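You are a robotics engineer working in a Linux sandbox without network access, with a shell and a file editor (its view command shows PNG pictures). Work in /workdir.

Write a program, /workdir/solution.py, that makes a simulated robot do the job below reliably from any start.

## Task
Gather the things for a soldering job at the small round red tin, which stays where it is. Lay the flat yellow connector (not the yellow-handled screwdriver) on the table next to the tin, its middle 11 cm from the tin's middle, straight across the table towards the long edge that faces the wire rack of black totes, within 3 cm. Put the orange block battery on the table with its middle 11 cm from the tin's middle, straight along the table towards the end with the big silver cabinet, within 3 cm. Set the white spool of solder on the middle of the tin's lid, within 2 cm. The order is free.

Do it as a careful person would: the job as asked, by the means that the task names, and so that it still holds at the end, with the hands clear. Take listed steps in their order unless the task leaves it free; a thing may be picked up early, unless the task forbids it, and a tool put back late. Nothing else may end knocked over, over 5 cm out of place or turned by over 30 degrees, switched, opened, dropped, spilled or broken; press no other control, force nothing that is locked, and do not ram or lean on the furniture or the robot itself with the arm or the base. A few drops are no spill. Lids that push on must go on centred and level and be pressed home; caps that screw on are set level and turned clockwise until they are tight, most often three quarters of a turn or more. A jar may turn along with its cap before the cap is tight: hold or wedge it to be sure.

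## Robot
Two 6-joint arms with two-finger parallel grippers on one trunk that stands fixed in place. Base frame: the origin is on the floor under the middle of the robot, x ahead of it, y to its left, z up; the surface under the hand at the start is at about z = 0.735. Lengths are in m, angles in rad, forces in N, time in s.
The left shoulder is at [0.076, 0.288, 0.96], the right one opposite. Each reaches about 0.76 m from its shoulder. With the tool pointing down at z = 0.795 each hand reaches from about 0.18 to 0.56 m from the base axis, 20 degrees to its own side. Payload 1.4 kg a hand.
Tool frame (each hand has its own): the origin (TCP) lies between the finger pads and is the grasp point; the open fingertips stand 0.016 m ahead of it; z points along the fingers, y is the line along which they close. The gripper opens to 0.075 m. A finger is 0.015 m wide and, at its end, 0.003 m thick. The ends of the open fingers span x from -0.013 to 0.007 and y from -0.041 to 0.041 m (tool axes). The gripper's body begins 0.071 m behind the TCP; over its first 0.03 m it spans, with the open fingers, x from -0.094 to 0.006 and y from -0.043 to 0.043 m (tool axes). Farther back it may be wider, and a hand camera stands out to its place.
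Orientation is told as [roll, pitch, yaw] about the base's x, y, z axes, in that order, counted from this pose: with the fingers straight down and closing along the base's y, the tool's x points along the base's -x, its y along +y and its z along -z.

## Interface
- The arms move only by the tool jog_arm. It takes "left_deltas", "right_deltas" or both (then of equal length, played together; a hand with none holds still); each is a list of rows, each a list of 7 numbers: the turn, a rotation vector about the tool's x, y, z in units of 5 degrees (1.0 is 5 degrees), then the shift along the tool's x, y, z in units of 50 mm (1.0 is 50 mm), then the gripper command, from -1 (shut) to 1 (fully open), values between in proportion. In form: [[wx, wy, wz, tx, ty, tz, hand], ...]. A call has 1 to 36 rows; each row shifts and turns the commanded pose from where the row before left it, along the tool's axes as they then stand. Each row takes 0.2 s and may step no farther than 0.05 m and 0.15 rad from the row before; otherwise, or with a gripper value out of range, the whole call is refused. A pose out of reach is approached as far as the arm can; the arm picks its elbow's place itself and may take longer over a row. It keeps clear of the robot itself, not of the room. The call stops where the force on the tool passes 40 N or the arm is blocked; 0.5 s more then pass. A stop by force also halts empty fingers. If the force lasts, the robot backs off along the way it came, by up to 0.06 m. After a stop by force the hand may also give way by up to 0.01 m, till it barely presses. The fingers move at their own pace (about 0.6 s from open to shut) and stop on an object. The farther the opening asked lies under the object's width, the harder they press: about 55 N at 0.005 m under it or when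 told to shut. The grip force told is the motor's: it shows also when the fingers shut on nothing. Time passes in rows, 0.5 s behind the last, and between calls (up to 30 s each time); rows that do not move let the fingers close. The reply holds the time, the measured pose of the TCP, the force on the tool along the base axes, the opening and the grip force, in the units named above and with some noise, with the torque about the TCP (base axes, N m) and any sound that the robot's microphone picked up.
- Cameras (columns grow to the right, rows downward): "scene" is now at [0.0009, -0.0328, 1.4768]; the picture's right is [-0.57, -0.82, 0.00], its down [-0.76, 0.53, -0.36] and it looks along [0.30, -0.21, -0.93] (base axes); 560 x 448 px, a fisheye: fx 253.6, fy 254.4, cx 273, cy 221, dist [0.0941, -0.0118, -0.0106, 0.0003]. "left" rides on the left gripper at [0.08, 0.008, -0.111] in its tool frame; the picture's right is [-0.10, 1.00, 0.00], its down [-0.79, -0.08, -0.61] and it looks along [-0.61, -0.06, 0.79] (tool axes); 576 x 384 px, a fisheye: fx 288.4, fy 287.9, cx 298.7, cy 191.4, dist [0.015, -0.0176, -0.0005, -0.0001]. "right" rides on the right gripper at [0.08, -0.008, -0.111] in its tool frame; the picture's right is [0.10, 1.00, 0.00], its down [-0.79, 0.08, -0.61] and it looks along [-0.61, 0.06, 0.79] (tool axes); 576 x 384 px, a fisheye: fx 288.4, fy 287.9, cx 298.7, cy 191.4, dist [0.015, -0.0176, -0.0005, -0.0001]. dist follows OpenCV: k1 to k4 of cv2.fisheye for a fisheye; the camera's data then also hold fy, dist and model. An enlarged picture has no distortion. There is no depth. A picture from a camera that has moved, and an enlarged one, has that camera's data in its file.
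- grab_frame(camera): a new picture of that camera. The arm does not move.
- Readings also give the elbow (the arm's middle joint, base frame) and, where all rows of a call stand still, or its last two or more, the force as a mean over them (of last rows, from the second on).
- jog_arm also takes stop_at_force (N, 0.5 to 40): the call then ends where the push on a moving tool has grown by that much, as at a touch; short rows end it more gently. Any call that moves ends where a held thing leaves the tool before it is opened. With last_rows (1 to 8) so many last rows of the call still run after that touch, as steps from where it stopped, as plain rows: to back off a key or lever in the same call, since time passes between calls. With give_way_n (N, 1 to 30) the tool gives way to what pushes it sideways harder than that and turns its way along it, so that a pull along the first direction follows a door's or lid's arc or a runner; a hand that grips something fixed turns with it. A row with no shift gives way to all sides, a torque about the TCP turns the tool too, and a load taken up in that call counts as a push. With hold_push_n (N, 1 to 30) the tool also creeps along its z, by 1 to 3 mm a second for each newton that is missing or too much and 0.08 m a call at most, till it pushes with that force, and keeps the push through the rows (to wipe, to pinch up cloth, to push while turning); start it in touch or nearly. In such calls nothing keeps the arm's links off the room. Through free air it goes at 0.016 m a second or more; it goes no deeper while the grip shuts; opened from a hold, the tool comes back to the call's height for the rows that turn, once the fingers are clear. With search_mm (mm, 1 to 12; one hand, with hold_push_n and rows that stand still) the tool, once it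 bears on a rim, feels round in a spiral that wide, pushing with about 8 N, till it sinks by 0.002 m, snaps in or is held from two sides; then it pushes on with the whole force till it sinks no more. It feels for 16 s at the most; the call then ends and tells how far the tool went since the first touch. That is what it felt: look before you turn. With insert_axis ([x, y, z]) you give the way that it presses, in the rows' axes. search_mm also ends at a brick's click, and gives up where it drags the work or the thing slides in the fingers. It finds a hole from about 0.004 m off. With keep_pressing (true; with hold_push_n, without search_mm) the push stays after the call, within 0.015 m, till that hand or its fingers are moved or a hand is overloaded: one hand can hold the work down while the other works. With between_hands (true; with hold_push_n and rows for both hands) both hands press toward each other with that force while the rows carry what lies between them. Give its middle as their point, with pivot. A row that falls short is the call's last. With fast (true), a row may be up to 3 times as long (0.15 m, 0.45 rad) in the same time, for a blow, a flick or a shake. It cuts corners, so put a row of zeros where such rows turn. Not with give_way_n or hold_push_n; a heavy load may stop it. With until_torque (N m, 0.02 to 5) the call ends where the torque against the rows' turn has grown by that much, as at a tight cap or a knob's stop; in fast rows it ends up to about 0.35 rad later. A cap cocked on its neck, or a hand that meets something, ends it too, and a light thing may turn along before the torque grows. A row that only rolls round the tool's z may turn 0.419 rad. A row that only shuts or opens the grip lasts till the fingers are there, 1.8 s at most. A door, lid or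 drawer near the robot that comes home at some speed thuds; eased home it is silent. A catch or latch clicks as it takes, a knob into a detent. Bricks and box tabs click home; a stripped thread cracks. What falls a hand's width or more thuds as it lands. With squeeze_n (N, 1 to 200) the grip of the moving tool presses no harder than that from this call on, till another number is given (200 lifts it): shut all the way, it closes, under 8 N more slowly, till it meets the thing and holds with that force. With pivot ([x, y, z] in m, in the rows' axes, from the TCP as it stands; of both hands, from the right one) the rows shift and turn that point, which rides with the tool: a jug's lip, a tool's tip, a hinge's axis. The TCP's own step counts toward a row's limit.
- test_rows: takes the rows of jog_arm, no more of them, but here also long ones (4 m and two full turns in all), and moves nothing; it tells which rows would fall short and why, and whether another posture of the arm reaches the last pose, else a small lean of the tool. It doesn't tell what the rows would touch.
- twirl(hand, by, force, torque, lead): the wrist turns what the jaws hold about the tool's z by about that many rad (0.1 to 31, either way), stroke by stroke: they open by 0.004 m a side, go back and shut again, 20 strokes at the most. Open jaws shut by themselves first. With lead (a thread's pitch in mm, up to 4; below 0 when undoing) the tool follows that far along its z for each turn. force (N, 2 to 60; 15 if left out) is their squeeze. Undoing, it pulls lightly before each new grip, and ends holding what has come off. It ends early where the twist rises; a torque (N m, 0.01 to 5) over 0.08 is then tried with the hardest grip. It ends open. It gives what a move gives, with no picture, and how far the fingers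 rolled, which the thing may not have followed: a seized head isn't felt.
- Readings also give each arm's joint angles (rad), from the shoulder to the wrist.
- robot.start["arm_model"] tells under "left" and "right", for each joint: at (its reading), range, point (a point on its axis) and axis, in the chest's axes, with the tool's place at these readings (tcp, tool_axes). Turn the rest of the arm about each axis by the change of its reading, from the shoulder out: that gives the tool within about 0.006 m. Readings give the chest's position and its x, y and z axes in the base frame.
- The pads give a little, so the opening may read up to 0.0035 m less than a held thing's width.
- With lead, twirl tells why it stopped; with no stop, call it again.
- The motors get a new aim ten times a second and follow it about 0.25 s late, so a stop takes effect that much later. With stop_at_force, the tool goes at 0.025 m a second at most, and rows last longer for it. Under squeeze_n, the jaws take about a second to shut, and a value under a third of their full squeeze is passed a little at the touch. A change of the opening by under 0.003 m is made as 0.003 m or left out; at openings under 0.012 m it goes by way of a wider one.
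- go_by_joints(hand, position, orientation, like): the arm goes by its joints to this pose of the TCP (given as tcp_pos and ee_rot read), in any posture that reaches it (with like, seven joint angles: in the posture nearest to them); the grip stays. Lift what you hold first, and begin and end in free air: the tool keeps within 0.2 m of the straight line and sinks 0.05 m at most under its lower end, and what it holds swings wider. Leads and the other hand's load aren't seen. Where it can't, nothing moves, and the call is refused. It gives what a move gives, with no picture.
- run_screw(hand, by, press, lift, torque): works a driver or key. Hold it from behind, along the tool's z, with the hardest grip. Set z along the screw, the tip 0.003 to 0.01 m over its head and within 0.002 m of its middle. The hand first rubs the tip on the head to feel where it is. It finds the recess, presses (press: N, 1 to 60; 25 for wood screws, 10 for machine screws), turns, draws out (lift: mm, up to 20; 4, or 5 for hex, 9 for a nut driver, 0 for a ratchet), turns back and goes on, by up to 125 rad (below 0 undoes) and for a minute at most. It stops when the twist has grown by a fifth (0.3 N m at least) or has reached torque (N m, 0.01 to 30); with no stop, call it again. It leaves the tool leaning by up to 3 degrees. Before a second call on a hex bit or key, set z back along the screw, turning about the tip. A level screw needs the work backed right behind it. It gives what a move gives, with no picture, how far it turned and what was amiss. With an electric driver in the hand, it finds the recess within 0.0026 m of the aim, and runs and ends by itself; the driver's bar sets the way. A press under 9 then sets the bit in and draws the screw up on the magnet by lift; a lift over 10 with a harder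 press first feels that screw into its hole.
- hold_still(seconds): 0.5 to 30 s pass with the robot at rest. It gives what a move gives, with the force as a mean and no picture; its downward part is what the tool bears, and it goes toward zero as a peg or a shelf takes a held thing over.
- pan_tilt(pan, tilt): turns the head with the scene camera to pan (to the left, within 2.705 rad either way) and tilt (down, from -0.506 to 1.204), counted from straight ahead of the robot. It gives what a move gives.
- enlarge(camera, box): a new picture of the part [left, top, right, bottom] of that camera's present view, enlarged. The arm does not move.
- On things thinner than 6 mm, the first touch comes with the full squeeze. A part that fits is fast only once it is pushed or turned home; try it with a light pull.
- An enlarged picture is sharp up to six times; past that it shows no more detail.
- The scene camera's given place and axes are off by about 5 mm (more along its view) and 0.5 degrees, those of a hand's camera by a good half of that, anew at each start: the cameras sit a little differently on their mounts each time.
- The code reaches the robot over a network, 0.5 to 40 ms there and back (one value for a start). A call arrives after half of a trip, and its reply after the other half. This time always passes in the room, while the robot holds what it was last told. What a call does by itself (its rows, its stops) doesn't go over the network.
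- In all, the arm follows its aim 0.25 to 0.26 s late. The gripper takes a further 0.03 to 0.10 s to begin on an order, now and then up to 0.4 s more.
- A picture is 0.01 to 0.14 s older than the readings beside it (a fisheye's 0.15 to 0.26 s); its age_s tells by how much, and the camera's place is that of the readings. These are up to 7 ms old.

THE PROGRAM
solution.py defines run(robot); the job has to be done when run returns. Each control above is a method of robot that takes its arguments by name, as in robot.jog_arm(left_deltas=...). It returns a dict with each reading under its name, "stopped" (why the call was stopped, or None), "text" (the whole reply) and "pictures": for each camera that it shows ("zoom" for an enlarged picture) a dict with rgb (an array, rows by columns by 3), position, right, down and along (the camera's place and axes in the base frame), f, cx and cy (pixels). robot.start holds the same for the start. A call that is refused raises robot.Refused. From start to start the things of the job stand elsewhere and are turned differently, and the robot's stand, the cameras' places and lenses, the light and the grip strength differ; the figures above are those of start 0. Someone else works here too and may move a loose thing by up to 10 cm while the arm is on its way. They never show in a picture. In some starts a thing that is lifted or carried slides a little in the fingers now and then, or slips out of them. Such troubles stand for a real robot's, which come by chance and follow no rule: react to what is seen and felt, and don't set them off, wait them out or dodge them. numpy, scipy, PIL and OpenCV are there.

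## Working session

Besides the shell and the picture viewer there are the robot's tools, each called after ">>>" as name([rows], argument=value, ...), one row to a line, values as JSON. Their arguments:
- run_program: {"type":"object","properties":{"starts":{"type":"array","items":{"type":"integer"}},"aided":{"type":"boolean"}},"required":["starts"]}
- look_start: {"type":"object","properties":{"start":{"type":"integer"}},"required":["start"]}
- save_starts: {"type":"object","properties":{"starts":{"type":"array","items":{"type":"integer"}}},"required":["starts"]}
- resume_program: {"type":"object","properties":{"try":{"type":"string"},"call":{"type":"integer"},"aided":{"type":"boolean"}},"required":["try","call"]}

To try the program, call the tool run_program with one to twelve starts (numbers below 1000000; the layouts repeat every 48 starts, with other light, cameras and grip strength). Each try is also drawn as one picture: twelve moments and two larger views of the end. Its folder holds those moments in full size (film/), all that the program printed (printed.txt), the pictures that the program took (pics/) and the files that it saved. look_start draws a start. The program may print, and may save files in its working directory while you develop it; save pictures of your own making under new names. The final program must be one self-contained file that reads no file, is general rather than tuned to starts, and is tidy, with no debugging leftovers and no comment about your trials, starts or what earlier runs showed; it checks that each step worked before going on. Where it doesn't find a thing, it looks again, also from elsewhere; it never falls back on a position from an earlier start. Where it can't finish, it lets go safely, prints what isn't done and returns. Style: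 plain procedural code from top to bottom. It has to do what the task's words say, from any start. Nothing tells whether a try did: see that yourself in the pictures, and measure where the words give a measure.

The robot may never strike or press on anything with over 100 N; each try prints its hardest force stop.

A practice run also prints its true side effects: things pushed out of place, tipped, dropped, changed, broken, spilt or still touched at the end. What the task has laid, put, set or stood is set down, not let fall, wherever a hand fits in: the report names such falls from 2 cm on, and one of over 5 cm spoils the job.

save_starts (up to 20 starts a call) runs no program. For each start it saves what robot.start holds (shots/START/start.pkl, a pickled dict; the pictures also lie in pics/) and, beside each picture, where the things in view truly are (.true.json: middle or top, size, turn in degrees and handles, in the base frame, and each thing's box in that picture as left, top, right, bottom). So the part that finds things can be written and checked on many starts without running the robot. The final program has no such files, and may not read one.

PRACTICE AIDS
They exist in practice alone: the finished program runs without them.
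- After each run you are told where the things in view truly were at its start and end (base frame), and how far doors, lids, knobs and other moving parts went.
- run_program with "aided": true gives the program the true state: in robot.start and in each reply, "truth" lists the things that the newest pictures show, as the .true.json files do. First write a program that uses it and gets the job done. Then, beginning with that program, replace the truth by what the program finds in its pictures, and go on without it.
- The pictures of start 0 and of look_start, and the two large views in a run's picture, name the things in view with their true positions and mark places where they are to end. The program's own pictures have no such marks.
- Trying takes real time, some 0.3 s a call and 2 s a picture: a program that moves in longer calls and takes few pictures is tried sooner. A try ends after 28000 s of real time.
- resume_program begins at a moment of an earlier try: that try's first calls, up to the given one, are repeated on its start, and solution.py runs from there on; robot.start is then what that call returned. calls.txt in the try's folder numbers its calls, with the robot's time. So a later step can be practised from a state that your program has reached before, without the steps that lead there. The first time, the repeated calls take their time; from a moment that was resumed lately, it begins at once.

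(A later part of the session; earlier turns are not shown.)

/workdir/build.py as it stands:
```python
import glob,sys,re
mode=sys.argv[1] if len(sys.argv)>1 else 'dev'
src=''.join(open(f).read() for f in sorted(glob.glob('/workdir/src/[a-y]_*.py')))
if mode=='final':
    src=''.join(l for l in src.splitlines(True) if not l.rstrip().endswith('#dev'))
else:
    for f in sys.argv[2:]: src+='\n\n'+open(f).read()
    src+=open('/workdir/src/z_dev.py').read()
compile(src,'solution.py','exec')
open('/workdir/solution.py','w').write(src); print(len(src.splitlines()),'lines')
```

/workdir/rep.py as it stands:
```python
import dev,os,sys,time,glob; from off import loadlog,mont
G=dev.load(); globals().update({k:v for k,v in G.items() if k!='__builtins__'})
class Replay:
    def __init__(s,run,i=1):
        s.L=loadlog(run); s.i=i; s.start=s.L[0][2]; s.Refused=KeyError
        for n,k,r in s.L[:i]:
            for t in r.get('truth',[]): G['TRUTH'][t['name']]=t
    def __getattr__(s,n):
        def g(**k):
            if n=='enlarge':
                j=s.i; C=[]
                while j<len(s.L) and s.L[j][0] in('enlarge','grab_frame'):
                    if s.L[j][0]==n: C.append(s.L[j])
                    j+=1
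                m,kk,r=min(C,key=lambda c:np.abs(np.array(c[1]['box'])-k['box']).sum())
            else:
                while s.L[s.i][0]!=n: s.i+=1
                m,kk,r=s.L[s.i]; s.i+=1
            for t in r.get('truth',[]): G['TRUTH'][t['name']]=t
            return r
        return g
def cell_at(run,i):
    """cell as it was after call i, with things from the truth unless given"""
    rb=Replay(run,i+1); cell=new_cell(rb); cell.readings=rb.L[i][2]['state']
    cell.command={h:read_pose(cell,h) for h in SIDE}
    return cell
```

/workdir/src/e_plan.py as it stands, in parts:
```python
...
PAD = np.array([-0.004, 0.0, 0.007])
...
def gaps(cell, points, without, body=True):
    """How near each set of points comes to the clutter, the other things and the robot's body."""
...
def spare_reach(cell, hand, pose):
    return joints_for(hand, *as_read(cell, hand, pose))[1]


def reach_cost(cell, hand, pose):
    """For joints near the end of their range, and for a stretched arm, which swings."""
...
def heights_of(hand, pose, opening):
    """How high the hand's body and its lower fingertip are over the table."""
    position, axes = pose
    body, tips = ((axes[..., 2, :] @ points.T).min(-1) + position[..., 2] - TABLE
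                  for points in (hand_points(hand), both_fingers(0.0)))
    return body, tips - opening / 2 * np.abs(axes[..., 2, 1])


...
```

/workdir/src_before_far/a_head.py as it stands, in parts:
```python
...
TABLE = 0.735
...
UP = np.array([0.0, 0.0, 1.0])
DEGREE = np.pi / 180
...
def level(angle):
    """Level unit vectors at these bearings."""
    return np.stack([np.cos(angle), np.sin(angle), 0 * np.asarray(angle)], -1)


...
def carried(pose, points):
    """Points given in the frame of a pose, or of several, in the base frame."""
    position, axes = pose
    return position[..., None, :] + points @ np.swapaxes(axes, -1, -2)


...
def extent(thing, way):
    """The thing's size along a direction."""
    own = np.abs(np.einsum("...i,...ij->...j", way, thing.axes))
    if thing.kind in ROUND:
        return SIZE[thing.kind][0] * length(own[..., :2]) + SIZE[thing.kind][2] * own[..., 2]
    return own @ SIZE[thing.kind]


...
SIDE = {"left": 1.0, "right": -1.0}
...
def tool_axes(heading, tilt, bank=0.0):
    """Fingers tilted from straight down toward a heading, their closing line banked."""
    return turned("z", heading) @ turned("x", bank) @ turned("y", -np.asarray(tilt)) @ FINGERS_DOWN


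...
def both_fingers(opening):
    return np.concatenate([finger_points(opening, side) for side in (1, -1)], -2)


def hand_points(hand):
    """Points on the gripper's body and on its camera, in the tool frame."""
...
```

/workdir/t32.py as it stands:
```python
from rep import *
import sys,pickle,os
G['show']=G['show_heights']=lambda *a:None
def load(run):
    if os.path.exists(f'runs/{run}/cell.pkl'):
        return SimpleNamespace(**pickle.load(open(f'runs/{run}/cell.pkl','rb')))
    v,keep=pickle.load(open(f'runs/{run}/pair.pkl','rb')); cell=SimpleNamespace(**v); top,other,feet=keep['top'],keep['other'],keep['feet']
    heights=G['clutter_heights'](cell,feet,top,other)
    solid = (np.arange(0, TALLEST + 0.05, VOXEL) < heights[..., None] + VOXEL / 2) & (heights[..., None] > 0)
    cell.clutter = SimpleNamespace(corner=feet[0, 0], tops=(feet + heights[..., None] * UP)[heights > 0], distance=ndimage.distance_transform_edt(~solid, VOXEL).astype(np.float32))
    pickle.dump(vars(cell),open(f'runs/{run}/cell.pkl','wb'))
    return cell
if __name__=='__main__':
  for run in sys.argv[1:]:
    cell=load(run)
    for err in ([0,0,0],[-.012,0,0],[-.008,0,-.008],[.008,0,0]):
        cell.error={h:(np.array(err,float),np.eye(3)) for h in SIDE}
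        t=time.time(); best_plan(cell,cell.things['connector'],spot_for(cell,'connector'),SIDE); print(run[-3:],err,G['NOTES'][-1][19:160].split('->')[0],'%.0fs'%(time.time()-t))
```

View /workdir/runs/035_start132/film.png

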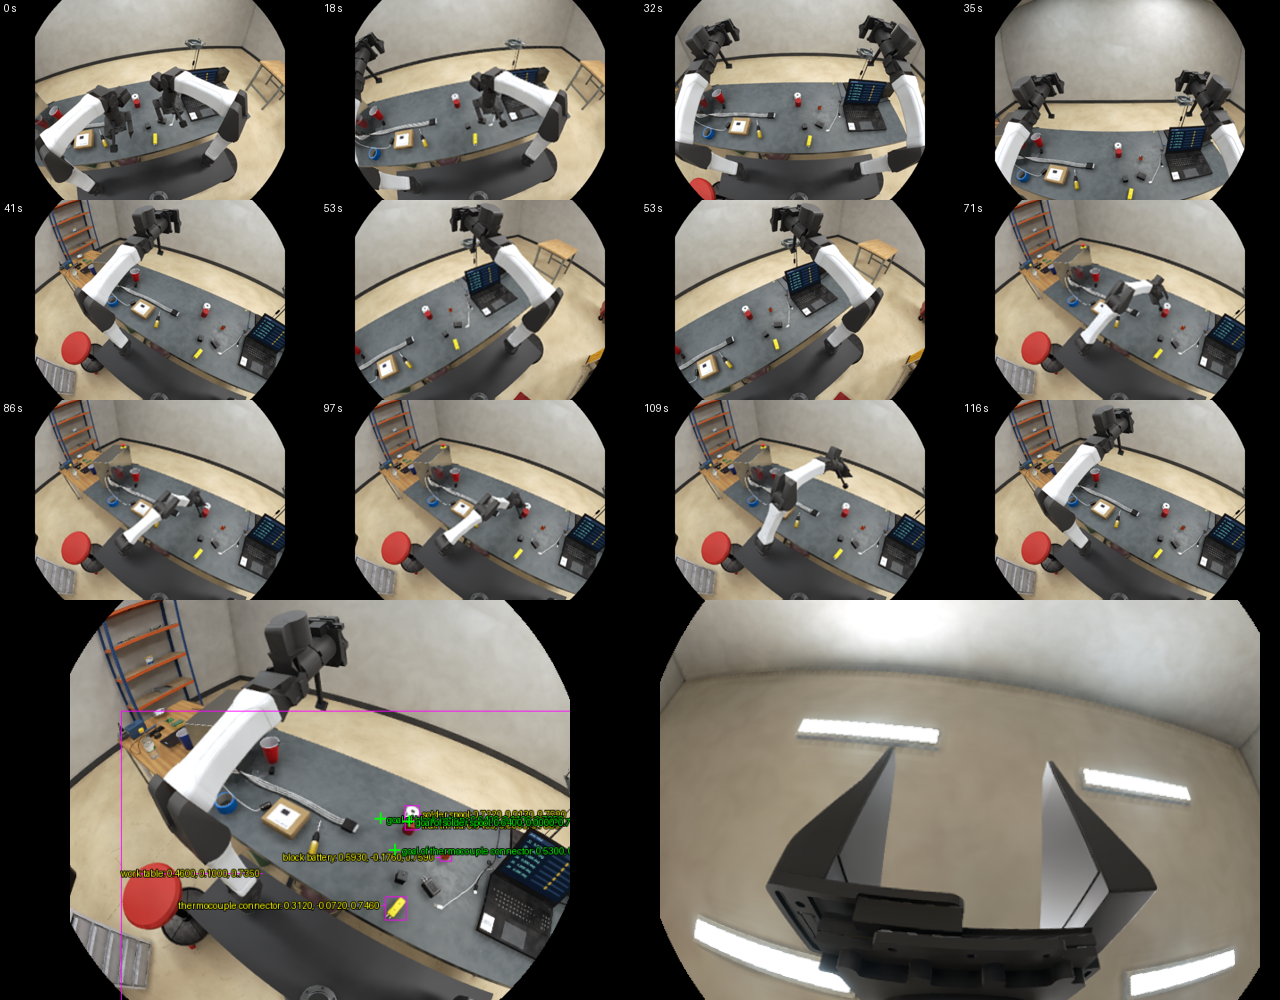

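```bash
cd /workdir; cat x_drag.py; cat runs/035_start132/printed.txt | cut -c1-200; for r in runs/03[456]*; do if grep -q "def tr(" $r/solution.py; then echo $r; cat $r/printed.txt | cut -c1-200|head -30; fi; done
```

```text
KIND_BY_TIN = lambda cell: 'spool' if cell.things['tin'].middle[0] > 0.55 else 'connector'

def tr(kind):
    t = TRUTH.get(NAME[kind]); return np.array(t['centre']) * 1000, t['yaw'], t.get('tilt')

def gather(cell):
    survey(cell, SIZE); map_clutter(cell)
    kind = KIND_BY_TIN(cell); thing = cell.things[kind]
    best = None
    for hand in SIDE:
        ahead = bearing_of(thing.middle - SHOULDER[hand])
        skew, tilt, roll, slide = np.array(list(product(range(-30, 31, 10), range(30, 66, 5), range(-105, 106, 15), (0.3, 0.6)))).T
        axes = tool_axes(ahead + skew * DEGREE, tilt * DEGREE) @ turned('z', roll * DEGREE)
        way = thing.axes[:, 0] * np.sign(thing.axes[0, 0]) if kind == 'connector' else level(ahead)
        top = thing.middle + (extent(thing, UP) / 2 + 0.003) * UP - slide[:, None] * extent(thing, way) / 2 * way
        pose = top - axes @ [0, 0, 0.016], axes
        cost = reach_cost(cell, hand, pose) + table_cost(hand, pose) + (tilt / 60) ** 2
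        cost = cost + column_cost(cell, hand, pose, 0.0 * tilt, kind, np.linspace(0.02, FAR_LOOK, 6))
        i = cost.argmin()
        print(hand, 'cost', cost[i], 'skew', skew[i], 'tilt', tilt[i], 'roll', roll[i], 'slide', slide[i], 'spare', joints_for(hand, *picked(pose, i))[1])
        if best is None or cost[i] < best[0]:
            best = cost[i], hand, picked(pose, i), ahead
    cost, hand, pose, ahead = best
    pickle.dump({k: v for k, v in vars(cell).items() if k not in ('robot', 'readings')}, open('cell.pkl', 'wb'))
    assert np.isfinite(cost)
    hold = hold_of(thing, pose)
    station = lambda back: backed(cell, hand, pose_on(cell.things[kind], hold), back)
    travel(cell, hand, way_in(cell, hand, station(FAR_LOOK)))
    print(correct_hand(cell, hand, [kind, 'tin'], 1))
    ease(cell, hand, station(NEAR_LOOK), 0.004)
    print(correct_hand(cell, hand, [kind, 'tin'], 0.5), cell.error[hand][0] * 1000)
    set_opening(cell, hand, 0)
    ease(cell, hand, raised(cell, hand, station(0), 0.015), 0.004)
    print('above', true_pose(cell, hand)[0] * 1000, tr(kind))
    print(sink(cell, hand, 0.05))
    print('touch', true_pose(cell, hand)[0] * 1000, tr(kind), cell.readings[hand + '_force'])
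    cell.robot.grab_frame(camera=hand)
    p, R = cell.command[hand]
    jog(cell, hand, [(p - 0.012 * UP, R)], 0.004, 2)
    print('press', true_pose(cell, hand)[0] * 1000, tr(kind), cell.readings[hand + '_force'])
    for k in range(5):
        p, R = cell.command[hand]
        jog(cell, hand, [(p - 0.008 * level(ahead + (0 if kind == 'connector' else -SIDE[hand] * 0.9)), R)], 0.004, 1)
        print('drag', true_pose(cell, hand)[0] * 1000, tr(kind), cell.readings[hand + '_force'])
    cell.robot.grab_frame(camera=hand)
    lift(cell, hand, 0.08)
    print('end', tr(kind))
    park(cell, hand)
left cost 2.1540520062898643 skew -10.0 tilt 65.0 roll -75.0 slide 0.6 spare 0.017605180493337202
right cost 2.4825103681994665 skew 20.0 tilt 65.0 roll 75.0 slide 0.6 spare 0.00762053882508551
True
True [ 11.5 -15.8  -9.1]
above [711.8   4.  792.5] (array([727.,   5., 750.]), -162.0, 0)
True
touch [711.9   2.7 774.9] (array([727.,   5., 750.]), -162.0, 0) [1.9, 0.7, -0.9]
press [714.9   1.5 772.8] (array([728.,   4., 750.]), -162.0, 0) [-6.7, 2.3, 4.4]
drag [715.4   5.  772.7] (array([728.,   4., 750.]), -162.0, 0) [5.4, -2.1, -1.1]
drag [711.8  10.2 772.7] (array([727.,   5., 750.]), -163.0, 0) [6.0, -2.1, -1.2]
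drag [709.6  16.2 772.2] (array([726.,   7., 750.]), -165.0, 0) [4.6, -2.1, -0.3]
drag [707.3  24.  772.2] (array([724.,  10., 750.]), -167.0, 0) [5.6, -2.5, -1.3]
drag [705.5  32.9 772.2] (array([722.,  13., 750.]), -169.0, 0) [5.8, -1.8, -1.2]
end (array([722.,  13., 750.]), -169.0, 0)
Not done: connector, battery, spool.
runs/034_start132
solution.py:1571: RuntimeWarning: invalid value encountered in multiply
  cost = cost + column_cost(cell, hand, pose, 0.0 * cost, kind, np.linspace(0.02, FAR_LOOK, 6))
left cost nan skew -30.0 tilt 30.0 roll -105.0 slide 0.3 spare -0.10810054647444145
right cost nan skew -30.0 tilt 30.0 roll -105.0 slide 0.3 spare -0.09949135636071837
True
True [  6.6 -13.1  -9.7]
above [625.5  30.7 798.6] (array([727.,   5., 750.]), -162.0, 0)
True
touch [625.6  30.5 785.5] (array([727.,   5., 750.]), -162.0, 0) [0.3, -0.3, 0.9]
press [626.2  29.5 779.7] (array([727.,   5., 750.]), -162.0, 0) [-0.2, -0.5, 1.5]
drag [618.1  36.9 760.9] (array([727.,   5., 750.]), -162.0, 0) [7.9, -3.2, -1.8]
drag [614.9  45.2 760.6] (array([727.,   5., 750.]), -162.0, 0) [-2.1, -0.1, -1.0]
drag [613.9  53.4 762.1] (array([727.,   5., 750.]), -162.0, 0) [10.3, -3.2, -1.6]
drag [612.3  60.9 762. ] (array([727.,   5., 750.]), -162.0, 0) [7.2, -2.3, -2.1]
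drag [610.   68.2 762. ] (array([727.,   5., 750.]), -162.0, 0) [7.4, -1.2, -1.2]
end (array([727.,   5., 750.]), -162.0, 0)
Not done: connector, battery, spool.
runs/034_start143
solution.py:1571: RuntimeWarning: invalid value encountered in multiply
  cost = cost + column_cost(cell, hand, pose, 0.0 * cost, kind, np.linspace(0.02, FAR_LOOK, 6))
left cost nan skew -30.0 tilt 30.0 roll -105.0 slide 0.3 spare -0.09759229509139211
right cost nan skew -30.0 tilt 30.0 roll -105.0 slide 0.3 spare -0.1928029991779845
True
True [ 1.7 -4.9 -2.7]
above [647.7 142.2 788.7] (array([765., 118., 746.]), -104.0, 0)
True
touch [648.5 143.5 771.7] (array([765., 118., 746.]), -104.0, 0) [9.6, -1.0, -0.6]
press [647.7 142.5 762.1] (array([765., 118., 746.]), -104.0, 0) [-2.8, 1.6, 1.2]
drag [644.6 143.1 757.3] (array([765., 118., 746.]), -104.0, 0) [7.0, -0.7, -0.2]
drag [638.8 144.  757.6] (array([765., 118., 746.]), -104.0, 0) [8.1, -1.0, -0.8]
drag [630.8 145.3 757.4] (array([765., 118., 746.]), -104.0, 0) [5.5, -0.9, -0.6]
drag [621.8 146.6 757.8] (array([765., 118., 746.]), -104.0, 0) [7.6, -0.5, 0.3]
drag [614.8 148.9 758.3] (array([765., 118., 746.]), -104.0, 0) [7.0, -0.7, -0.6]
end (array([765., 118., 746.]), -104.0, 0)
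Not done: connector, battery, spool.
runs/035_start132
left cost 2.1540520062898643 skew -10.0 tilt 65.0 roll -75.0 slide 0.6 spare 0.017605180493337202
right cost 2.4825103681994665 skew 20.0 tilt 65.0 roll 75.0 slide 0.6 spare 0.00762053882508551
True
True [ 11.5 -15.8  -9.1]
above [711.8   4.  792.5] (array([727.,   5., 750.]), -162.0, 0)
True
touch [711.9   2.7 774.9] (array([727.,   5., 750.]), -162.0, 0) [1.9, 0.7, -0.9]
press [714.9   1.5 772.8] (array([728.,   4., 750.]), -162.0, 0) [-6.7, 2.3, 4.4]
drag [715.4   5.  772.7] (array([728.,   4., 750.]), -162.0, 0) [5.4, -2.1, -1.1]
drag [711.8  10.2 772.7] (array([727.,   5., 750.]), -163.0, 0) [6.0, -2.1, -1.2]
drag [709.6  16.2 772.2] (array([726.,   7., 750.]), -165.0, 0) [4.6, -2.1, -0.3]
drag [707.3  24.  772.2] (array([724.,  10., 750.]), -167.0, 0) [5.6, -2.5, -1.3]
drag [705.5  32.9 772.2] (array([722.,  13., 750.]), -169.0, 0) [5.8, -1.8, -1.2]
end (array([722.,  13., 750.]), -169.0, 0)
Not done: connector, battery, spool.
runs/035_start143
left cost 1.5306054467513677 skew 0.0 tilt 55.0 roll 45.0 slide 0.6 spare 0.013198057722946355
right cost inf skew -30.0 tilt 30.0 roll -105.0 slide 0.3 spare -0.19258940313079775
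True
True [ 6.2 -3.6 10.8]
above [734.1 127.9 784.8] (array([765., 118., 746.]), -104.0, 0)
True
touch [735.3 128.1 768.9] (array([765., 118., 746.]), -104.0, 0) [3.3, -1.9, 0.9]
press [739.8 127.3 767.7] (array([765., 118., 746.]), -104.0, 0) [-7.0, 1.4, 2.5]
drag [739.  127.2 767.3] (array([765., 118., 746.]), -104.0, 0) [7.7, -2.5, 0.2]
drag [732.5 129.2 767.1] (array([765., 118., 746.]), -104.0, 0) [7.2, -1.6, 0.1]
drag [712.6 134.9 746.4] (array([766., 118., 746.]), -104.0, 0) [3.1, -1.5, -1.1]
drag [705.3 137.3 746.8] (array([766., 118., 746.]), -104.0, 0) [6.3, -2.0, -2.1]
drag [697.9 138.5 747.6] (array([766., 118., 746.]), -104.0, 0) [5.6, -1.6, -1.4]
end (array([766., 118., 746.]), -104.0, 0)
Not done: connector, battery, spool.
runs/036_start41
0 0 0 0.008 hand [-0.6  0.4  0.1] thing [0. 0. 0.] -59.0 z 751.1027313678144 [-3.6, -2.3, 5.0]
30 0 0 0.008 hand [-5.7 -4.5 -0.6] thing [-6. -2.  0.] -59.0 z 772.8116334229098 [5.1, 2.9, 1.3]
45 0 0 0.008 hand [19.9 11.8  0.3] thing [0. 0. 0.] -59.0 z 770.8437037405167 [-2.7, -2.4, 2.1]
45 0 0.008 0.008 hand [-11.7  -6.9  -0.3] thing [0. 0. 0.] -59.0 z 771.0925292612981 [3.1, 1.9, 1.4]
45 90 0 0.008 hand [19.6 10.3  0.4] thing [6. 2. 0.] -58.0 z 766.4986932700504 [-3.9, -1.8, 1.8]
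45 0 0 0.02 hand [-13.7  -6.7  -0.3] thing [0. 0. 0.] -58.0 z 770.2799483083876 [2.6, 1.4, 2.2]
45 20 0 0.008 hand [20.1 10.8  0.3] thing [0. 0. 0.] -58.0 z 769.9828205187442 [-3.7, -3.2, 3.6]
Not done: connector, battery, spool.
```

```bash
cd /workdir; cat > t45.py <<'EOF'
from t32 import *
cell=load('035_start132'); cell.failed=[]
cell.error={h:(np.zeros(3),np.eye(3)) for h in SIDE}
th=cell.things['spool']; th.middle=np.array([.727,.005,.7505]); cell.things['tin'].middle=np.array([.64,0,.7645])
cell.clutter.distance[:]=1
for hand in SIDE:
  for slide in (0,-.005,-.01):
    head,bank,tilt,rise=(v.ravel() for v in np.meshgrid(np.arange(-70,71,2.),np.arange(-35,36,5.),np.arange(36,72,1.5),[-2,1,4,8,11]))
    axes=tool_axes(head*DEGREE,tilt*DEGREE,bank*DEGREE)
    pos=th.middle+slide*level(head*DEGREE)+rise[:,None]/1000*UP-axes@PAD
    op=np.full(len(pos),.072)
    pos[:,2]-=np.minimum(*heights_of(hand,(pos,axes),op)).clip(max=0)
    pose=(pos,axes)
    spare=spare_reach(cell,hand,pose); rc=reach_cost(cell,hand,pose)
    bite = th.middle[2] + extent(th, UP) / 2 - TABLE - heights_of(hand, pose, -.058)[1]
    gb=gaps(cell,carried(pose,hand_points(hand)),['spool']); gf=gaps(cell,carried(pose,both_fingers(op)),['spool'])
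    ok=np.isfinite(rc)&(bite>.002)
    g=np.minimum(gb,gf)
    print(hand,slide,ok.sum())
    seen=set()
    for i in np.where(ok)[0][np.argsort(-(np.minimum(g,.015)+np.minimum(spare,.006))[ok])]:
        key=(bank[i],)
        if key in seen: continue
        seen.add(key)
        if len(seen)>3: break
        print('   head',head[i],'bank',bank[i],'tilt',tilt[i],'z %.0f'%(pos[i,2]*1000),'spare %.1f'%(spare[i]*1000),'gaps %.1f %.1f'%(gb[i]*1000,gf[i]*1000),'bite %.0f'%(bite[i]*1000), 'rc %.1f'%rc[i])
EOF
python t45.py
```

```text
left 0 860
   head -12.0 bank -15.0 tilt 60.0 z 769 spare 4.0 gaps 2.0 6.9 bite 2 rc 3.6
   head -8.0 bank -20.0 tilt 58.5 z 766 spare 3.4 gaps 1.4 7.6 bite 3 rc 4.2
   head -30.0 bank 0.0 tilt 63.0 z 773 spare 6.5 gaps -1.2 -0.4 bite 5 rc 1.7
left -0.005 2056
   head -18.0 bank -15.0 tilt 60.0 z 769 spare 7.5 gaps 2.0 4.0 bite 2 rc 1.2
   head -14.0 bank -20.0 tilt 58.5 z 766 spare 6.6 gaps 1.4 6.5 bite 3 rc 1.6
   head -10.0 bank -25.0 tilt 57.0 z 763 spare 6.6 gaps 0.9 8.2 bite 4 rc 1.6
left -0.01 3533
   head -12.0 bank -25.0 tilt 55.5 z 763 spare 6.8 gaps 2.3 3.6 bite 4 rc 1.5
   head -14.0 bank -20.0 tilt 58.5 z 766 spare 11.5 gaps 0.7 1.5 bite 3 rc 0.6
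   head -16.0 bank -15.0 tilt 60.0 z 769 spare 13.2 gaps 0.2 0.1 bite 2 rc 0.5
right 0 240
   head 24.0 bank 0.0 tilt 63.0 z 773 spare 3.5 gaps -1.2 -0.4 bite 5 rc 4.1
   head 28.0 bank -5.0 tilt 63.0 z 773 spare 3.9 gaps -4.5 -3.3 bite 2 rc 3.7
   head 30.0 bank -15.0 tilt 61.5 z 769 spare 1.9 gaps -10.8 -8.8 bite 2 rc 5.9
right -0.005 1010
   head 16.0 bank 0.0 tilt 63.0 z 773 spare 6.4 gaps -1.2 -0.4 bite 5 rc 1.8
   head 12.0 bank 15.0 tilt 60.0 z 769 spare 4.8 gaps -0.6 6.9 bite 2 rc 2.9
   head 24.0 bank 5.0 tilt 61.5 z 770 spare 4.8 gaps -0.6 1.6 bite 6 rc 2.9
right -0.01 2206
   head 22.0 bank 15.0 tilt 60.0 z 769 spare 6.8 gaps -0.5 0.5 bite 2 rc 1.5
   head 24.0 bank 10.0 tilt 60.0 z 767 spare 5.8 gaps -0.5 -0.6 bite 6 rc 2.1
   head 12.0 bank 0.0 tilt 63.0 z 773 spare 8.7 gaps -1.2 0.8 bite 5 rc 0.8
```

```bash
cd /workdir; python build.py dev
```

```text
1759 lines
```

>>> run_program(starts=[192,193,194,195,197,199,205,210,211,212,214,215])

```text
start 192: the program ran to its end; ended at 360 s after 231 calls; force stops 0; side effects: none; picture: runs/047_start192/film.png
truly, at the start (base frame, m): thermocouple connector middle [0.714, -0.005, 0.746], turned -104.0 degrees; work table top [0.59, -0.2, 0.735], turned -90.0 degrees; block battery middle [0.45, -0.018, 0.759], turned 42.0 degrees; solder spool middle [0.308, -0.093, 0.75], turned -155.0 degrees; flux tin lid middle [0.41, -0.1, 0.788], turned -90.0 degrees; flux tin middle [0.41, -0.1, 0.763], turned -90.0 degrees; rubber grommet middle [0.379, 0.275, 0.738], turned -90.0 degrees; splice connector middle [0.325, 0.32, 0.74], turned -70.0 degrees; data plug middle [0.526, 0.235, 0.739], turned -90.0 degrees; usb cable middle [0.461, 0.325, 0.737]; power adapter middle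 [0.606, 0.052, 0.749], turned 60.0 degrees; motor connector middle [0.525, -0.314, 0.745], turned -90.0 degrees; stepper motor middle [0.63, -0.055, 0.764], turned -80.0 degrees; usb plug middle [0.658, 0.11, 0.738], turned -80.0 degrees; laptop lid middle [0.408, 0.467, 0.871], turned to 107.0 degrees (shut 0.0, open 135.0); blower rotor middle [0.225, 0.442, 1.144], turned to 0.0 degrees (shut 0.0, open 360.0)
truly, at the end (base frame, m): thermocouple connector middle [0.519, -0.102, 0.746], turned -154.0 degrees; work table top [0.59, -0.2, 0.735], turned -90.0 degrees; block battery middle [0.412, -0.21, 0.759], turned 37.0 degrees; solder spool middle [0.412, -0.1, 0.81], turned -154.0 degrees; flux tin lid middle [0.41, -0.1, 0.788], turned -90.0 degrees; blower rotor middle [0.225, 0.442, 1.144], turned to 0.0 degrees (shut 0.0, open 360.0)
truly, parts that move: laptop lid turns from 0 (shut) to 135 (open) degrees: 107 at the start, 107 to 107 on the way, 107 at the end; blower rotor turns from 0 (shut) to 360 (open) degrees: 0 at the start, 0 to 0 on the way, 0 at the end; carton lid turns from 0 (shut) to 150 (open) degrees: -0 at the start, -0 to -0 on the way, -0 at the end
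The connector, the battery and the spool are in place.

start 193: the program ran to its end; ended at 367 s after 243 calls; force stops 0; side effects: none; picture: runs/047_start193/film.png
truly, at the start (base frame, m): thermocouple connector middle [0.747, 0.046, 0.746], turned -104.0 degrees; work table top [0.59, -0.15, 0.735], turned -90.0 degrees; block battery middle [0.418, 0.155, 0.759], turned -173.0 degrees; solder spool middle [0.244, -0.012, 0.75], turned 142.0 degrees; flux tin lid middle [0.41, -0.05, 0.788], turned -90.0 degrees; flux tin middle [0.41, -0.05, 0.763], turned -90.0 degrees; rubber grommet middle [0.379, 0.325, 0.738], turned -90.0 degrees; data plug middle [0.526, 0.285, 0.739], turned -90.0 degrees; splice connector middle [0.325, 0.37, 0.74], turned -70.0 degrees; power adapter middle [0.606, 0.102, 0.749], turned 60.0 degrees; usb cable middle [0.461, 0.375, 0.737]; motor connector middle [0.525, -0.264, 0.745], turned -90.0 degrees; usb plug middle [0.658, 0.16, 0.738], turned -80.0 degrees; stepper motor middle [0.63, -0.005, 0.764], turned -80.0 degrees; laptop lid middle [0.408, 0.517, 0.871], turned to 107.0 degrees (shut 0.0, open 135.0); blower rotor middle [0.225, 0.492, 1.144], turned to 0.0 degrees (shut 0.0, open 360.0)
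truly, at the end (base frame, m): thermocouple connector middle [0.526, -0.049, 0.746], turned -150.0 degrees; work table top [0.59, -0.15, 0.735], turned -90.0 degrees; block battery middle [0.422, -0.157, 0.759], turned -169.0 degrees; solder spool middle [0.413, -0.048, 0.81], turned 140.0 degrees; flux tin lid middle [0.41, -0.05, 0.788], turned -90.0 degrees
truly, parts that move: laptop lid turns from 0 (shut) to 135 (open) degrees: 107 at the start, 107 to 107 on the way, 107 at the end; blower rotor turns from 0 (shut) to 360 (open) degrees: 0 at the start, 0 to 0 on the way, 0 at the end; carton lid turns from 0 (shut) to 150 (open) degrees: -0 at the start, -0 to -0 on the way, -0 at the end
The connector, the battery and the spool are in place.

start 194: the program ran to its end; ended at 416 s after 258 calls; force stops 0; side effects: none; picture: runs/047_start194/film.png
truly, at the start (base frame, m): thermocouple connector middle [0.723, 0.197, 0.746], turned -104.0 degrees; work table top [0.59, -0.1, 0.735], turned -90.0 degrees; block battery middle [0.457, 0.195, 0.759], turned -136.0 degrees; solder spool middle [0.182, -0.064, 0.75], turned -10.0 degrees; flux tin lid middle [0.41, 0.0, 0.788], turned -90.0 degrees; flux tin middle [0.41, 0.0, 0.763], turned -90.0 degrees; rubber grommet middle [0.379, 0.375, 0.738], turned -90.0 degrees; motor connector middle [0.525, -0.214, 0.745], turned -90.0 degrees; splice connector middle [0.325, 0.42, 0.74], turned -70.0 degrees; data plug middle [0.526, 0.335, 0.739], turned -90.0 degrees; power adapter middle [0.605, 0.152, 0.749], turned 60.0 degrees; usb cable middle [0.46, 0.425, 0.737]; stepper motor middle [0.63, 0.045, 0.764], turned -80.0 degrees; usb plug middle [0.658, 0.211, 0.738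], turned -80.0 degrees; laptop lid middle [0.408, 0.567, 0.871], turned to 107.0 degrees (shut 0.0, open 135.0); blower rotor middle [0.225, 0.542, 1.144], turned to 0.0 degrees (shut 0.0, open 360.0)
truly, at the end (base frame, m): thermocouple connector middle [0.531, -0.011, 0.746], turned -159.0 degrees; work table top [0.59, -0.1, 0.735], turned -90.0 degrees; block battery middle [0.416, -0.108, 0.759], turned -132.0 degrees; solder spool middle [0.403, -0.005, 0.81], turned 30.0 degrees; flux tin lid middle [0.41, 0.0, 0.788], turned -90.0 degrees
truly, parts that move: laptop lid turns from 0 (shut) to 135 (open) degrees: 107 at the start, 107 to 107 on the way, 107 at the end; blower rotor turns from 0 (shut) to 360 (open) degrees: 0 at the start, 0 to 0 on the way, 0 at the end; carton lid turns from 0 (shut) to 150 (open) degrees: -0 at the start, -0 to -0 on the way, -0 at the end
Setback: the spool is not where it was.
The connector, the battery and the spool are in place.

start 195: the program ran to its end; ended at 429 s after 271 calls; force stops 0; side effects: none; picture: runs/047_start195/film.png
truly, at the start (base frame, m): thermocouple connector middle [0.731, 0.093, 0.746], turned -104.0 degrees; work table top [0.59, -0.1, 0.735], turned -90.0 degrees; block battery middle [0.369, 0.072, 0.759], turned -110.0 degrees; solder spool middle [0.276, -0.076, 0.75], turned -142.0 degrees; flux tin lid middle [0.41, 0.0, 0.788], turned -90.0 degrees; flux tin middle [0.41, 0.0, 0.763], turned -90.0 degrees; motor connector middle [0.525, -0.214, 0.745], turned -90.0 degrees; rubber grommet middle [0.379, 0.375, 0.738], turned -90.0 degrees; splice connector middle [0.325, 0.42, 0.74], turned -70.0 degrees; data plug middle [0.526,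 0.335, 0.739], turned -90.0 degrees; power adapter middle [0.606, 0.152, 0.749], turned 60.0 degrees; usb cable middle [0.461, 0.425, 0.737]; stepper motor middle [0.63, 0.045, 0.764], turned -80.0 degrees; laptop lid middle [0.408, 0.567, 0.871], turned to 107.0 degrees (shut 0.0, open 135.0); usb plug middle [0.658, 0.21, 0.738], turned -80.0 degrees
truly, at the end (base frame, m): thermocouple connector middle [0.538, -0.013, 0.746], turned -152.0 degrees; work table top [0.59, -0.1, 0.735], turned -90.0 degrees; block battery middle [0.415, -0.114, 0.759], turned -110.0 degrees; solder spool middle [0.411, 0.001, 0.81], turned -145.0 degrees; flux tin lid middle [0.41, -0.001, 0.788], turned -90.0 degrees
truly, parts that move: laptop lid turns from 0 (shut) to 135 (open) degrees: 107 at the start, 107 to 107 on the way, 107 at the end; carton lid turns from 0 (shut) to 150 (open) degrees: -0 at the start, -0 to -0 on the way, -0 at the end
Setback: the spool is not where it was.
The connector, the battery and the spool are in place.

start 197: the program ran to its end; ended at 346 s after 225 calls; force stops 0; side effects: none; picture: runs/047_start197/film.png
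truly, at the start (base frame, m): thermocouple connector middle [0.523, 0.549, 0.746], turned -59.0 degrees; work table top [0.559, 0.276, 0.735], turned -45.0 degrees; block battery middle [0.252, 0.29, 0.759], turned -155.0 degrees; solder spool middle [0.33, 0.121, 0.75], turned 50.0 degrees; flux tin lid middle [0.361, 0.219, 0.788], turned -45.0 degrees; data plug middle [0.206, 0.538, 0.739], turned -45.0 degrees; laptop lid middle [-0.042, 0.618, 0.871], turned to 107.0 degrees (shut 0.0, open 135.0); usb cable middle [0.096, 0.555, 0.737]; flux tin middle [0.361, 0.219, 0.763], turned -45.0 degrees; laptop middle [0.074, 0.722, 0.744], turned -48.0 degrees; power adapter middle [0.391, 0.465, 0.749], turned 105.0 degrees; usb plug middle [0.387, 0.543, 0.738], turned -35.0 degrees; blower rotor middle [-0.153, 0.472, 1.144], turned to 0.0 degrees (shut 0.0, open 360.0); motor connector middle [0.593, 0.149, 0.745], turned -45.0 degrees; stepper motor middle [0.484, 0.407, 0.764], turned -35.0 degrees; blower stand middle [-0.214, 0.478, 0.948], turned -45.0 degrees
truly, at the end (base frame, m): thermocouple connector middle [0.439, 0.307, 0.746], turned -66.0 degrees; work table top [0.559, 0.276, 0.735], turned -45.0 degrees; block battery middle [0.441, 0.154, 0.759], turned -151.0 degrees; solder spool middle [0.362, 0.219, 0.81], turned 50.0 degrees; flux tin lid middle [0.361, 0.219, 0.788], turned -45.0 degrees
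truly, parts that move: laptop lid turns from 0 (shut) to 135 (open) degrees: 107 at the start, 107 to 107 on the way, 107 at the end; blower rotor turns from 0 (shut) to 360 (open) degrees: 0 at the start, 0 to 0 on the way, 0 at the end; carton lid turns from 0 (shut) to 150 (open) degrees: -0 at the start, -0 to -0 on the way, -0 at the end
The connector, the battery and the spool are in place.

start 199: the program ran to its end; ended at 353 s after 226 calls; force stops 0; side effects: none; picture: runs/047_start199/film.png
truly, at the start (base frame, m): thermocouple connector middle [0.491, 0.586, 0.746], turned -59.0 degrees; work table top [0.523, 0.311, 0.735], turned -45.0 degrees; block battery middle [0.235, 0.294, 0.759], turned -79.0 degrees; solder spool middle [0.272, 0.052, 0.75], turned 175.0 degrees; flux tin lid middle [0.325, 0.255, 0.788], turned -45.0 degrees; data plug middle [0.17, 0.573, 0.739], turned -45.0 degrees; usb cable middle [0.061, 0.591, 0.737]; usb plug middle [0.351, 0.579, 0.738], turned -35.0 degrees; power adapter middle [0.356, 0.5, 0.749], turned 105.0 degrees; laptop lid middle [-0.077, 0.654, 0.871], turned to 107.0 degrees (shut 0.0, open 135.0); laptop middle [0.038, 0.758, 0.744], turned -48.0 degrees; rubber grommet middle [0.038, 0.498, 0.738], turned -45.0 degrees; flux tin middle [0.325, 0.255, 0.763], turned -45.0 degrees; stepper motor middle [0.449, 0.442, 0.764], turned -35.0 degrees; motor connector middle [0.558, 0.185, 0.745], turned -45.0 degrees; usb plug middle [-0.162, 0.749, 0.738], turned 125.0 degrees
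truly, at the end (base frame, m): thermocouple connector middle [0.406, 0.337, 0.746], turned -53.0 degrees; work table top [0.523, 0.311, 0.735], turned -45.0 degrees; block battery middle [0.402, 0.17, 0.759], turned -76.0 degrees; solder spool middle [0.326, 0.256, 0.81], turned 173.0 degrees; flux tin lid middle [0.325, 0.255, 0.788], turned -45.0 degrees
truly, parts that move: laptop lid turns from 0 (shut) to 135 (open) degrees: 107 at the start, 107 to 107 on the way, 107 at the end; blower rotor turns from 0 (shut) to 360 (open) degrees: 0 at the start, 0 to 0 on the way, 0 at the end; carton lid turns from 0 (shut) to 150 (open) degrees: -0 at the start, -0 to -0 on the way, -0 at the end
The connector, the battery and the spool are in place.

start 205: the program ran to its end; ended at 358 s after 235 calls; force stops 0; side effects: none; picture: runs/047_start205/film.png
truly, at the start (base frame, m): thermocouple connector middle [0.69, 0.518, 0.746], turned -59.0 degrees; work table top [0.735, 0.241, 0.735], turned -45.0 degrees; block battery middle [0.487, 0.21, 0.759], turned -61.0 degrees; solder spool middle [0.429, -0.066, 0.75], turned -140.0 degrees; flux tin lid middle [0.537, 0.184, 0.788], turned -45.0 degrees; laptop lid middle [0.135, 0.583, 0.871], turned to 107.0 degrees (shut 0.0, open 135.0); laptop middle [0.25, 0.687, 0.744], turned -48.0 degrees; usb cable middle [0.273, 0.52, 0.737]; data plug middle [0.382, 0.503, 0.739], turned -45.0 degrees; rubber grommet middle [0.25, 0.427, 0.738], turned -45.0 degrees; splice connector middle [0.18, 0.421, 0.74], turned -25.0 degrees; laptop power button middle [0.076, 0.731, 0.754], slid to -0.0 (shut 0.0, open 0.002); usb plug middle [0.05, 0.679, 0.738], turned 125.0 degrees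; blower rotor middle [0.023, 0.436, 1.144], turned to 0.0 degrees (shut 0.0, open 360.0); blower stand middle [-0.037, 0.443, 0.948], turned -45.0 degrees; flux tin middle [0.537, 0.184, 0.763], turned -45.0 degrees
truly, at the end (base frame, m): thermocouple connector middle [0.623, 0.262, 0.746], turned -108.0 degrees; work table top [0.735, 0.241, 0.735], turned -45.0 degrees; block battery middle [0.624, 0.106, 0.759], turned -17.0 degrees; solder spool middle [0.541, 0.183, 0.81], turned -141.0 degrees; flux tin lid middle [0.537, 0.184, 0.788], turned -45.0 degrees
truly, parts that move: laptop lid turns from 0 (shut) to 135 (open) degrees: 107 at the start, 107 to 107 on the way, 107 at the end; laptop power button slides from 0 (shut) to 2 (open) mm: -0 at the start, -0 to -0 on the way, -0 at the end; blower rotor turns from 0 (shut) to 360 (open) degrees: 0 at the start, 0 to 0 on the way, 0 at the end; carton lid turns from 0 (shut) to 150 (open) degrees: -0 at the start, -0 to -0 on the way, -0 at the end
The connector, the battery and the spool are in place.

start 210: the program ran to its end; ended at 351 s after 226 calls; force stops 0; side effects: none; picture: runs/047_start210/film.png
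truly, at the start (base frame, m): thermocouple connector middle [0.752, 0.095, 0.746], turned -104.0 degrees; work table top [0.59, -0.1, 0.735], turned -90.0 degrees; block battery middle [0.47, 0.123, 0.759], turned -94.0 degrees; solder spool middle [0.192, -0.049, 0.75], turned -87.0 degrees; flux tin lid middle [0.41, 0.0, 0.788], turned -90.0 degrees; flux tin middle [0.41, 0.0, 0.763], turned -90.0 degrees; motor connector middle [0.525, -0.214, 0.745], turned -90.0 degrees; rubber grommet middle [0.379, 0.375, 0.738], turned -90.0 degrees; data plug middle [0.526, 0.335, 0.739], turned -90.0 degrees; splice connector middle [0.325, 0.42, 0.74], turned -70.0 degrees; power adapter middle [0.606, 0.152, 0.749], turned 60.0 degrees; usb cable middle [0.461, 0.425, 0.737]; stepper motor middle [0.63, 0.045, 0.764], turned -80.0 degrees; usb plug middle [0.658, 0.21, 0.738], turned -80.0 degrees; screwdriver middle [0.639, -0.303, 0.747], turned -160.0 degrees; laptop lid middle [0.408, 0.567, 0.871], turned to 107.0 degrees (shut 0.0, open 135.0)
truly, at the end (base frame, m): thermocouple connector middle [0.526, -0.003, 0.746], turned -162.0 degrees; work table top [0.59, -0.1, 0.735], turned -90.0 degrees; block battery middle [0.41, -0.112, 0.759], turned -111.0 degrees; solder spool middle [0.411, -0.004, 0.81], turned -38.0 degrees; flux tin lid middle [0.41, 0.0, 0.788], turned -90.0 degrees
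truly, parts that move: laptop lid turns from 0 (shut) to 135 (open) degrees: 107 at the start, 107 to 107 on the way, 107 at the end; blower rotor turns from 0 (shut) to 360 (open) degrees: 0 at the start, 0 to 0 on the way, 0 at the end; carton lid turns from 0 (shut) to 150 (open) degrees: -0 at the start, -0 to -0 on the way, -0 at the end
The connector, the battery and the spool are in place.

start 211: the program ran to its end; ended at 490 s after 324 calls; force stops 0; side effects: none; picture: runs/047_start211/film.png
truly, at the start (base frame, m): thermocouple connector middle [0.563, 0.552, 0.746], turned -59.0 degrees; work table top [0.594, 0.311, 0.735], turned -45.0 degrees; block battery middle [0.356, 0.402, 0.759], turned -23.0 degrees; solder spool middle [0.272, 0.181, 0.75], turned 124.0 degrees; flux tin lid middle [0.396, 0.255, 0.788], turned -45.0 degrees; flux tin middle [0.396, 0.255, 0.763], turned -45.0 degrees; rubber grommet middle [0.109, 0.498, 0.738], turned -45.0 degrees; data plug middle [0.241, 0.573, 0.739], turned -45.0 degrees; splice connector middle [0.039, 0.491, 0.74], turned -25.0 degrees; power adapter middle [0.427, 0.5, 0.749], turned 105.0 degrees; usb cable middle [0.131, 0.591, 0.737]; stepper motor middle [0.52, 0.442, 0.764], turned -35.0 degrees; usb plug middle [0.422, 0.579, 0.738], turned -35.0 degrees; laptop lid middle [-0.006, 0.654, 0.871], turned to 107.0 degrees (shut 0.0, open 135.0); blower rotor middle [-0.118, 0.507, 1.144], turned to 0.0 degrees (shut 0.0, open 360.0); motor connector middle [0.629, 0.185, 0.745], turned -45.0 degrees
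truly, at the end (base frame, m): thermocouple connector middle [0.476, 0.336, 0.746], turned -61.0 degrees; work table top [0.594, 0.311, 0.735], turned -45.0 degrees; block battery middle [0.475, 0.174, 0.759], turned -19.0 degrees; solder spool middle [0.398, 0.253, 0.81], turned 132.0 degrees; flux tin lid middle [0.396, 0.255, 0.788], turned -45.0 degrees
truly, parts that move: laptop lid turns from 0 (shut) to 135 (open) degrees: 107 at the start, 107 to 107 on the way, 107 at the end; blower rotor turns from 0 (shut) to 360 (open) degrees: 0 at the start, 0 to 0 on the way, 0 at the end; carton lid turns from 0 (shut) to 150 (open) degrees: -0 at the start, -0 to -0 on the way, -0 at the end
Setback: the spool is not where it was.
Setback: there is no room to set the spool down.
The connector, the battery and the spool are in place.

start 212: the program ran to its end; ended at 410 s after 262 calls; force stops 0; side effects: none; picture: runs/047_start212/film.png
truly, at the start (base frame, m): thermocouple connector middle [0.718, 0.033, 0.746], turned -104.0 degrees; work table top [0.59, -0.2, 0.735], turned -90.0 degrees; block battery middle [0.379, 0.089, 0.759], turned -32.0 degrees; solder spool middle [0.189, -0.229, 0.75], turned 46.0 degrees; flux tin lid middle [0.41, -0.1, 0.788], turned -90.0 degrees; flux tin middle [0.41, -0.1, 0.763], turned -90.0 degrees; rubber grommet middle [0.379, 0.275, 0.738], turned -90.0 degrees; splice connector middle [0.325, 0.32, 0.74], turned -70.0 degrees; motor connector middle [0.525, -0.314, 0.745], turned -90.0 degrees; data plug middle [0.526, 0.235, 0.739], turned -90.0 degrees; power adapter middle [0.606, 0.052, 0.749], turned 60.0 degrees; usb cable middle [0.461, 0.325, 0.737]; stepper motor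 middle [0.63, -0.055, 0.764], turned -80.0 degrees; usb plug middle [0.658, 0.11, 0.738], turned -80.0 degrees; laptop lid middle [0.408, 0.467, 0.871], turned to 107.0 degrees (shut 0.0, open 135.0)
truly, at the end (base frame, m): thermocouple connector middle [0.514, -0.103, 0.746], turned -163.0 degrees; work table top [0.59, -0.2, 0.735], turned -90.0 degrees; block battery middle [0.414, -0.211, 0.759], turned -39.0 degrees; solder spool middle [0.414, -0.099, 0.81], turned 45.0 degrees; flux tin lid middle [0.41, -0.1, 0.788], turned -90.0 degrees; blower rotor middle [0.225, 0.442, 1.144], turned to 0.0 degrees (shut 0.0, open 360.0)
truly, parts that move: laptop lid turns from 0 (shut) to 135 (open) degrees: 107 at the start, 107 to 107 on the way, 107 at the end; blower rotor turns from 0 (shut) to 360 (open) degrees: 0 at the start, 0 to 0 on the way, 0 at the end; carton lid turns from 0 (shut) to 150 (open) degrees: -0 at the start, -0 to -0 on the way, -0 at the end
Setback: the spool is not where it was.
The connector, the battery and the spool are in place.

start 214: the program ran to its end; ended at 402 s after 245 calls; force stops 0; side effects: none; picture: runs/047_start214/film.png
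truly, at the start (base frame, m): work table top [0.59, -0.2, 0.735], turned -90.0 degrees; block battery middle [0.465, 0.05, 0.759], turned 121.0 degrees; solder spool middle [0.245, -0.331, 0.75], turned 57.0 degrees; flux tin lid middle [0.41, -0.1, 0.788], turned -90.0 degrees; flux tin middle [0.41, -0.1, 0.763], turned -90.0 degrees; motor connector middle [0.525, -0.314, 0.745], turned -90.0 degrees; rubber grommet middle [0.379, 0.275, 0.738], turned -90.0 degrees; splice connector middle [0.325, 0.32, 0.74], turned -70.0 degrees; stepper motor middle [0.63, -0.055, 0.764], turned -80.0 degrees; data plug middle [0.526, 0.235, 0.739], turned -90.0 degrees; power adapter middle [0.606, 0.052, 0.749], turned 60.0 degrees; usb cable middle [0.461, 0.325, 0.737]; screwdriver middle [0.639, -0.403, 0.747], turned -160.0 degrees; usb plug middle [0.658, 0.11, 0.738], turned -80.0 degrees
truly, at the end (base frame, m): thermocouple connector middle [0.525, -0.11, 0.746], turned -160.0 degrees; work table top [0.59, -0.2, 0.735], turned -90.0 degrees; block battery middle [0.416, -0.21, 0.759], turned 121.0 degrees; solder spool middle [0.411, -0.1, 0.81], turned 68.0 degrees; flux tin lid middle [0.41, -0.1, 0.788], turned -90.0 degrees; blower rotor middle [0.225, 0.442, 1.144], turned to 0.0 degrees (shut 0.0, open 360.0)
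truly, parts that move: blower rotor turns from 0 (shut) to 360 (open) degrees: 0 at the start, 0 to 0 on the way, 0 at the end; laptop lid turns from 0 (shut) to 135 (open) degrees: 107 at the start, 107 to 107 on the way, 107 at the end; carton lid turns from 0 (shut) to 150 (open) degrees: -0 at the start, -0 to -0 on the way, -0 at the end
The connector, the battery and the spool are in place.

start 215: the program ran to its end; ended at 346 s after 221 calls; force stops 0; side effects: none; picture: runs/047_start215/film.png
truly, at the start (base frame, m): thermocouple connector middle [0.583, 0.559, 0.746], turned -59.0 degrees; work table top [0.594, 0.311, 0.735], turned -45.0 degrees; block battery middle [0.299, 0.438, 0.759], turned 16.0 degrees; solder spool middle [0.392, 0.038, 0.75], turned -125.0 degrees; flux tin lid middle [0.396, 0.255, 0.788], turned -45.0 degrees; power adapter middle [0.427, 0.5, 0.749], turned 105.0 degrees; data plug middle [0.241, 0.573, 0.739], turned -45.0 degrees; usb plug middle [0.422, 0.579, 0.738], turned -35.0 degrees; stepper motor middle [0.52, 0.442, 0.764], turned -35.0 degrees; flux tin middle [0.396, 0.255, 0.763], turned -45.0 degrees; rubber grommet middle [0.109, 0.498, 0.738], turned -45.0 degrees; usb cable middle [0.131, 0.591, 0.737]; laptop lid middle [-0.006, 0.654, 0.871], turned to 107.0 degrees (shut 0.0, open 135.0); laptop middle [0.109, 0.758, 0.744], turned -48.0 degrees; motor connector middle [0.629, 0.185, 0.745], turned -45.0 degrees
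truly, at the end (base frame, m): thermocouple connector middle [0.479, 0.334, 0.746], turned -73.0 degrees; work table top [0.594, 0.311, 0.735], turned -45.0 degrees; block battery middle [0.474, 0.177, 0.759], turned 12.0 degrees; solder spool middle [0.399, 0.255, 0.81], turned -130.0 degrees; flux tin lid middle [0.396, 0.255, 0.788], turned -45.0 degrees
truly, parts that move: laptop lid turns from 0 (shut) to 135 (open) degrees: 107 at the start, 107 to 107 on the way, 107 at the end; carton lid turns from 0 (shut) to 150 (open) degrees: -0 at the start, -0 to -0 on the way, -0 at the end
The connector, the battery and the spool are in place.
```

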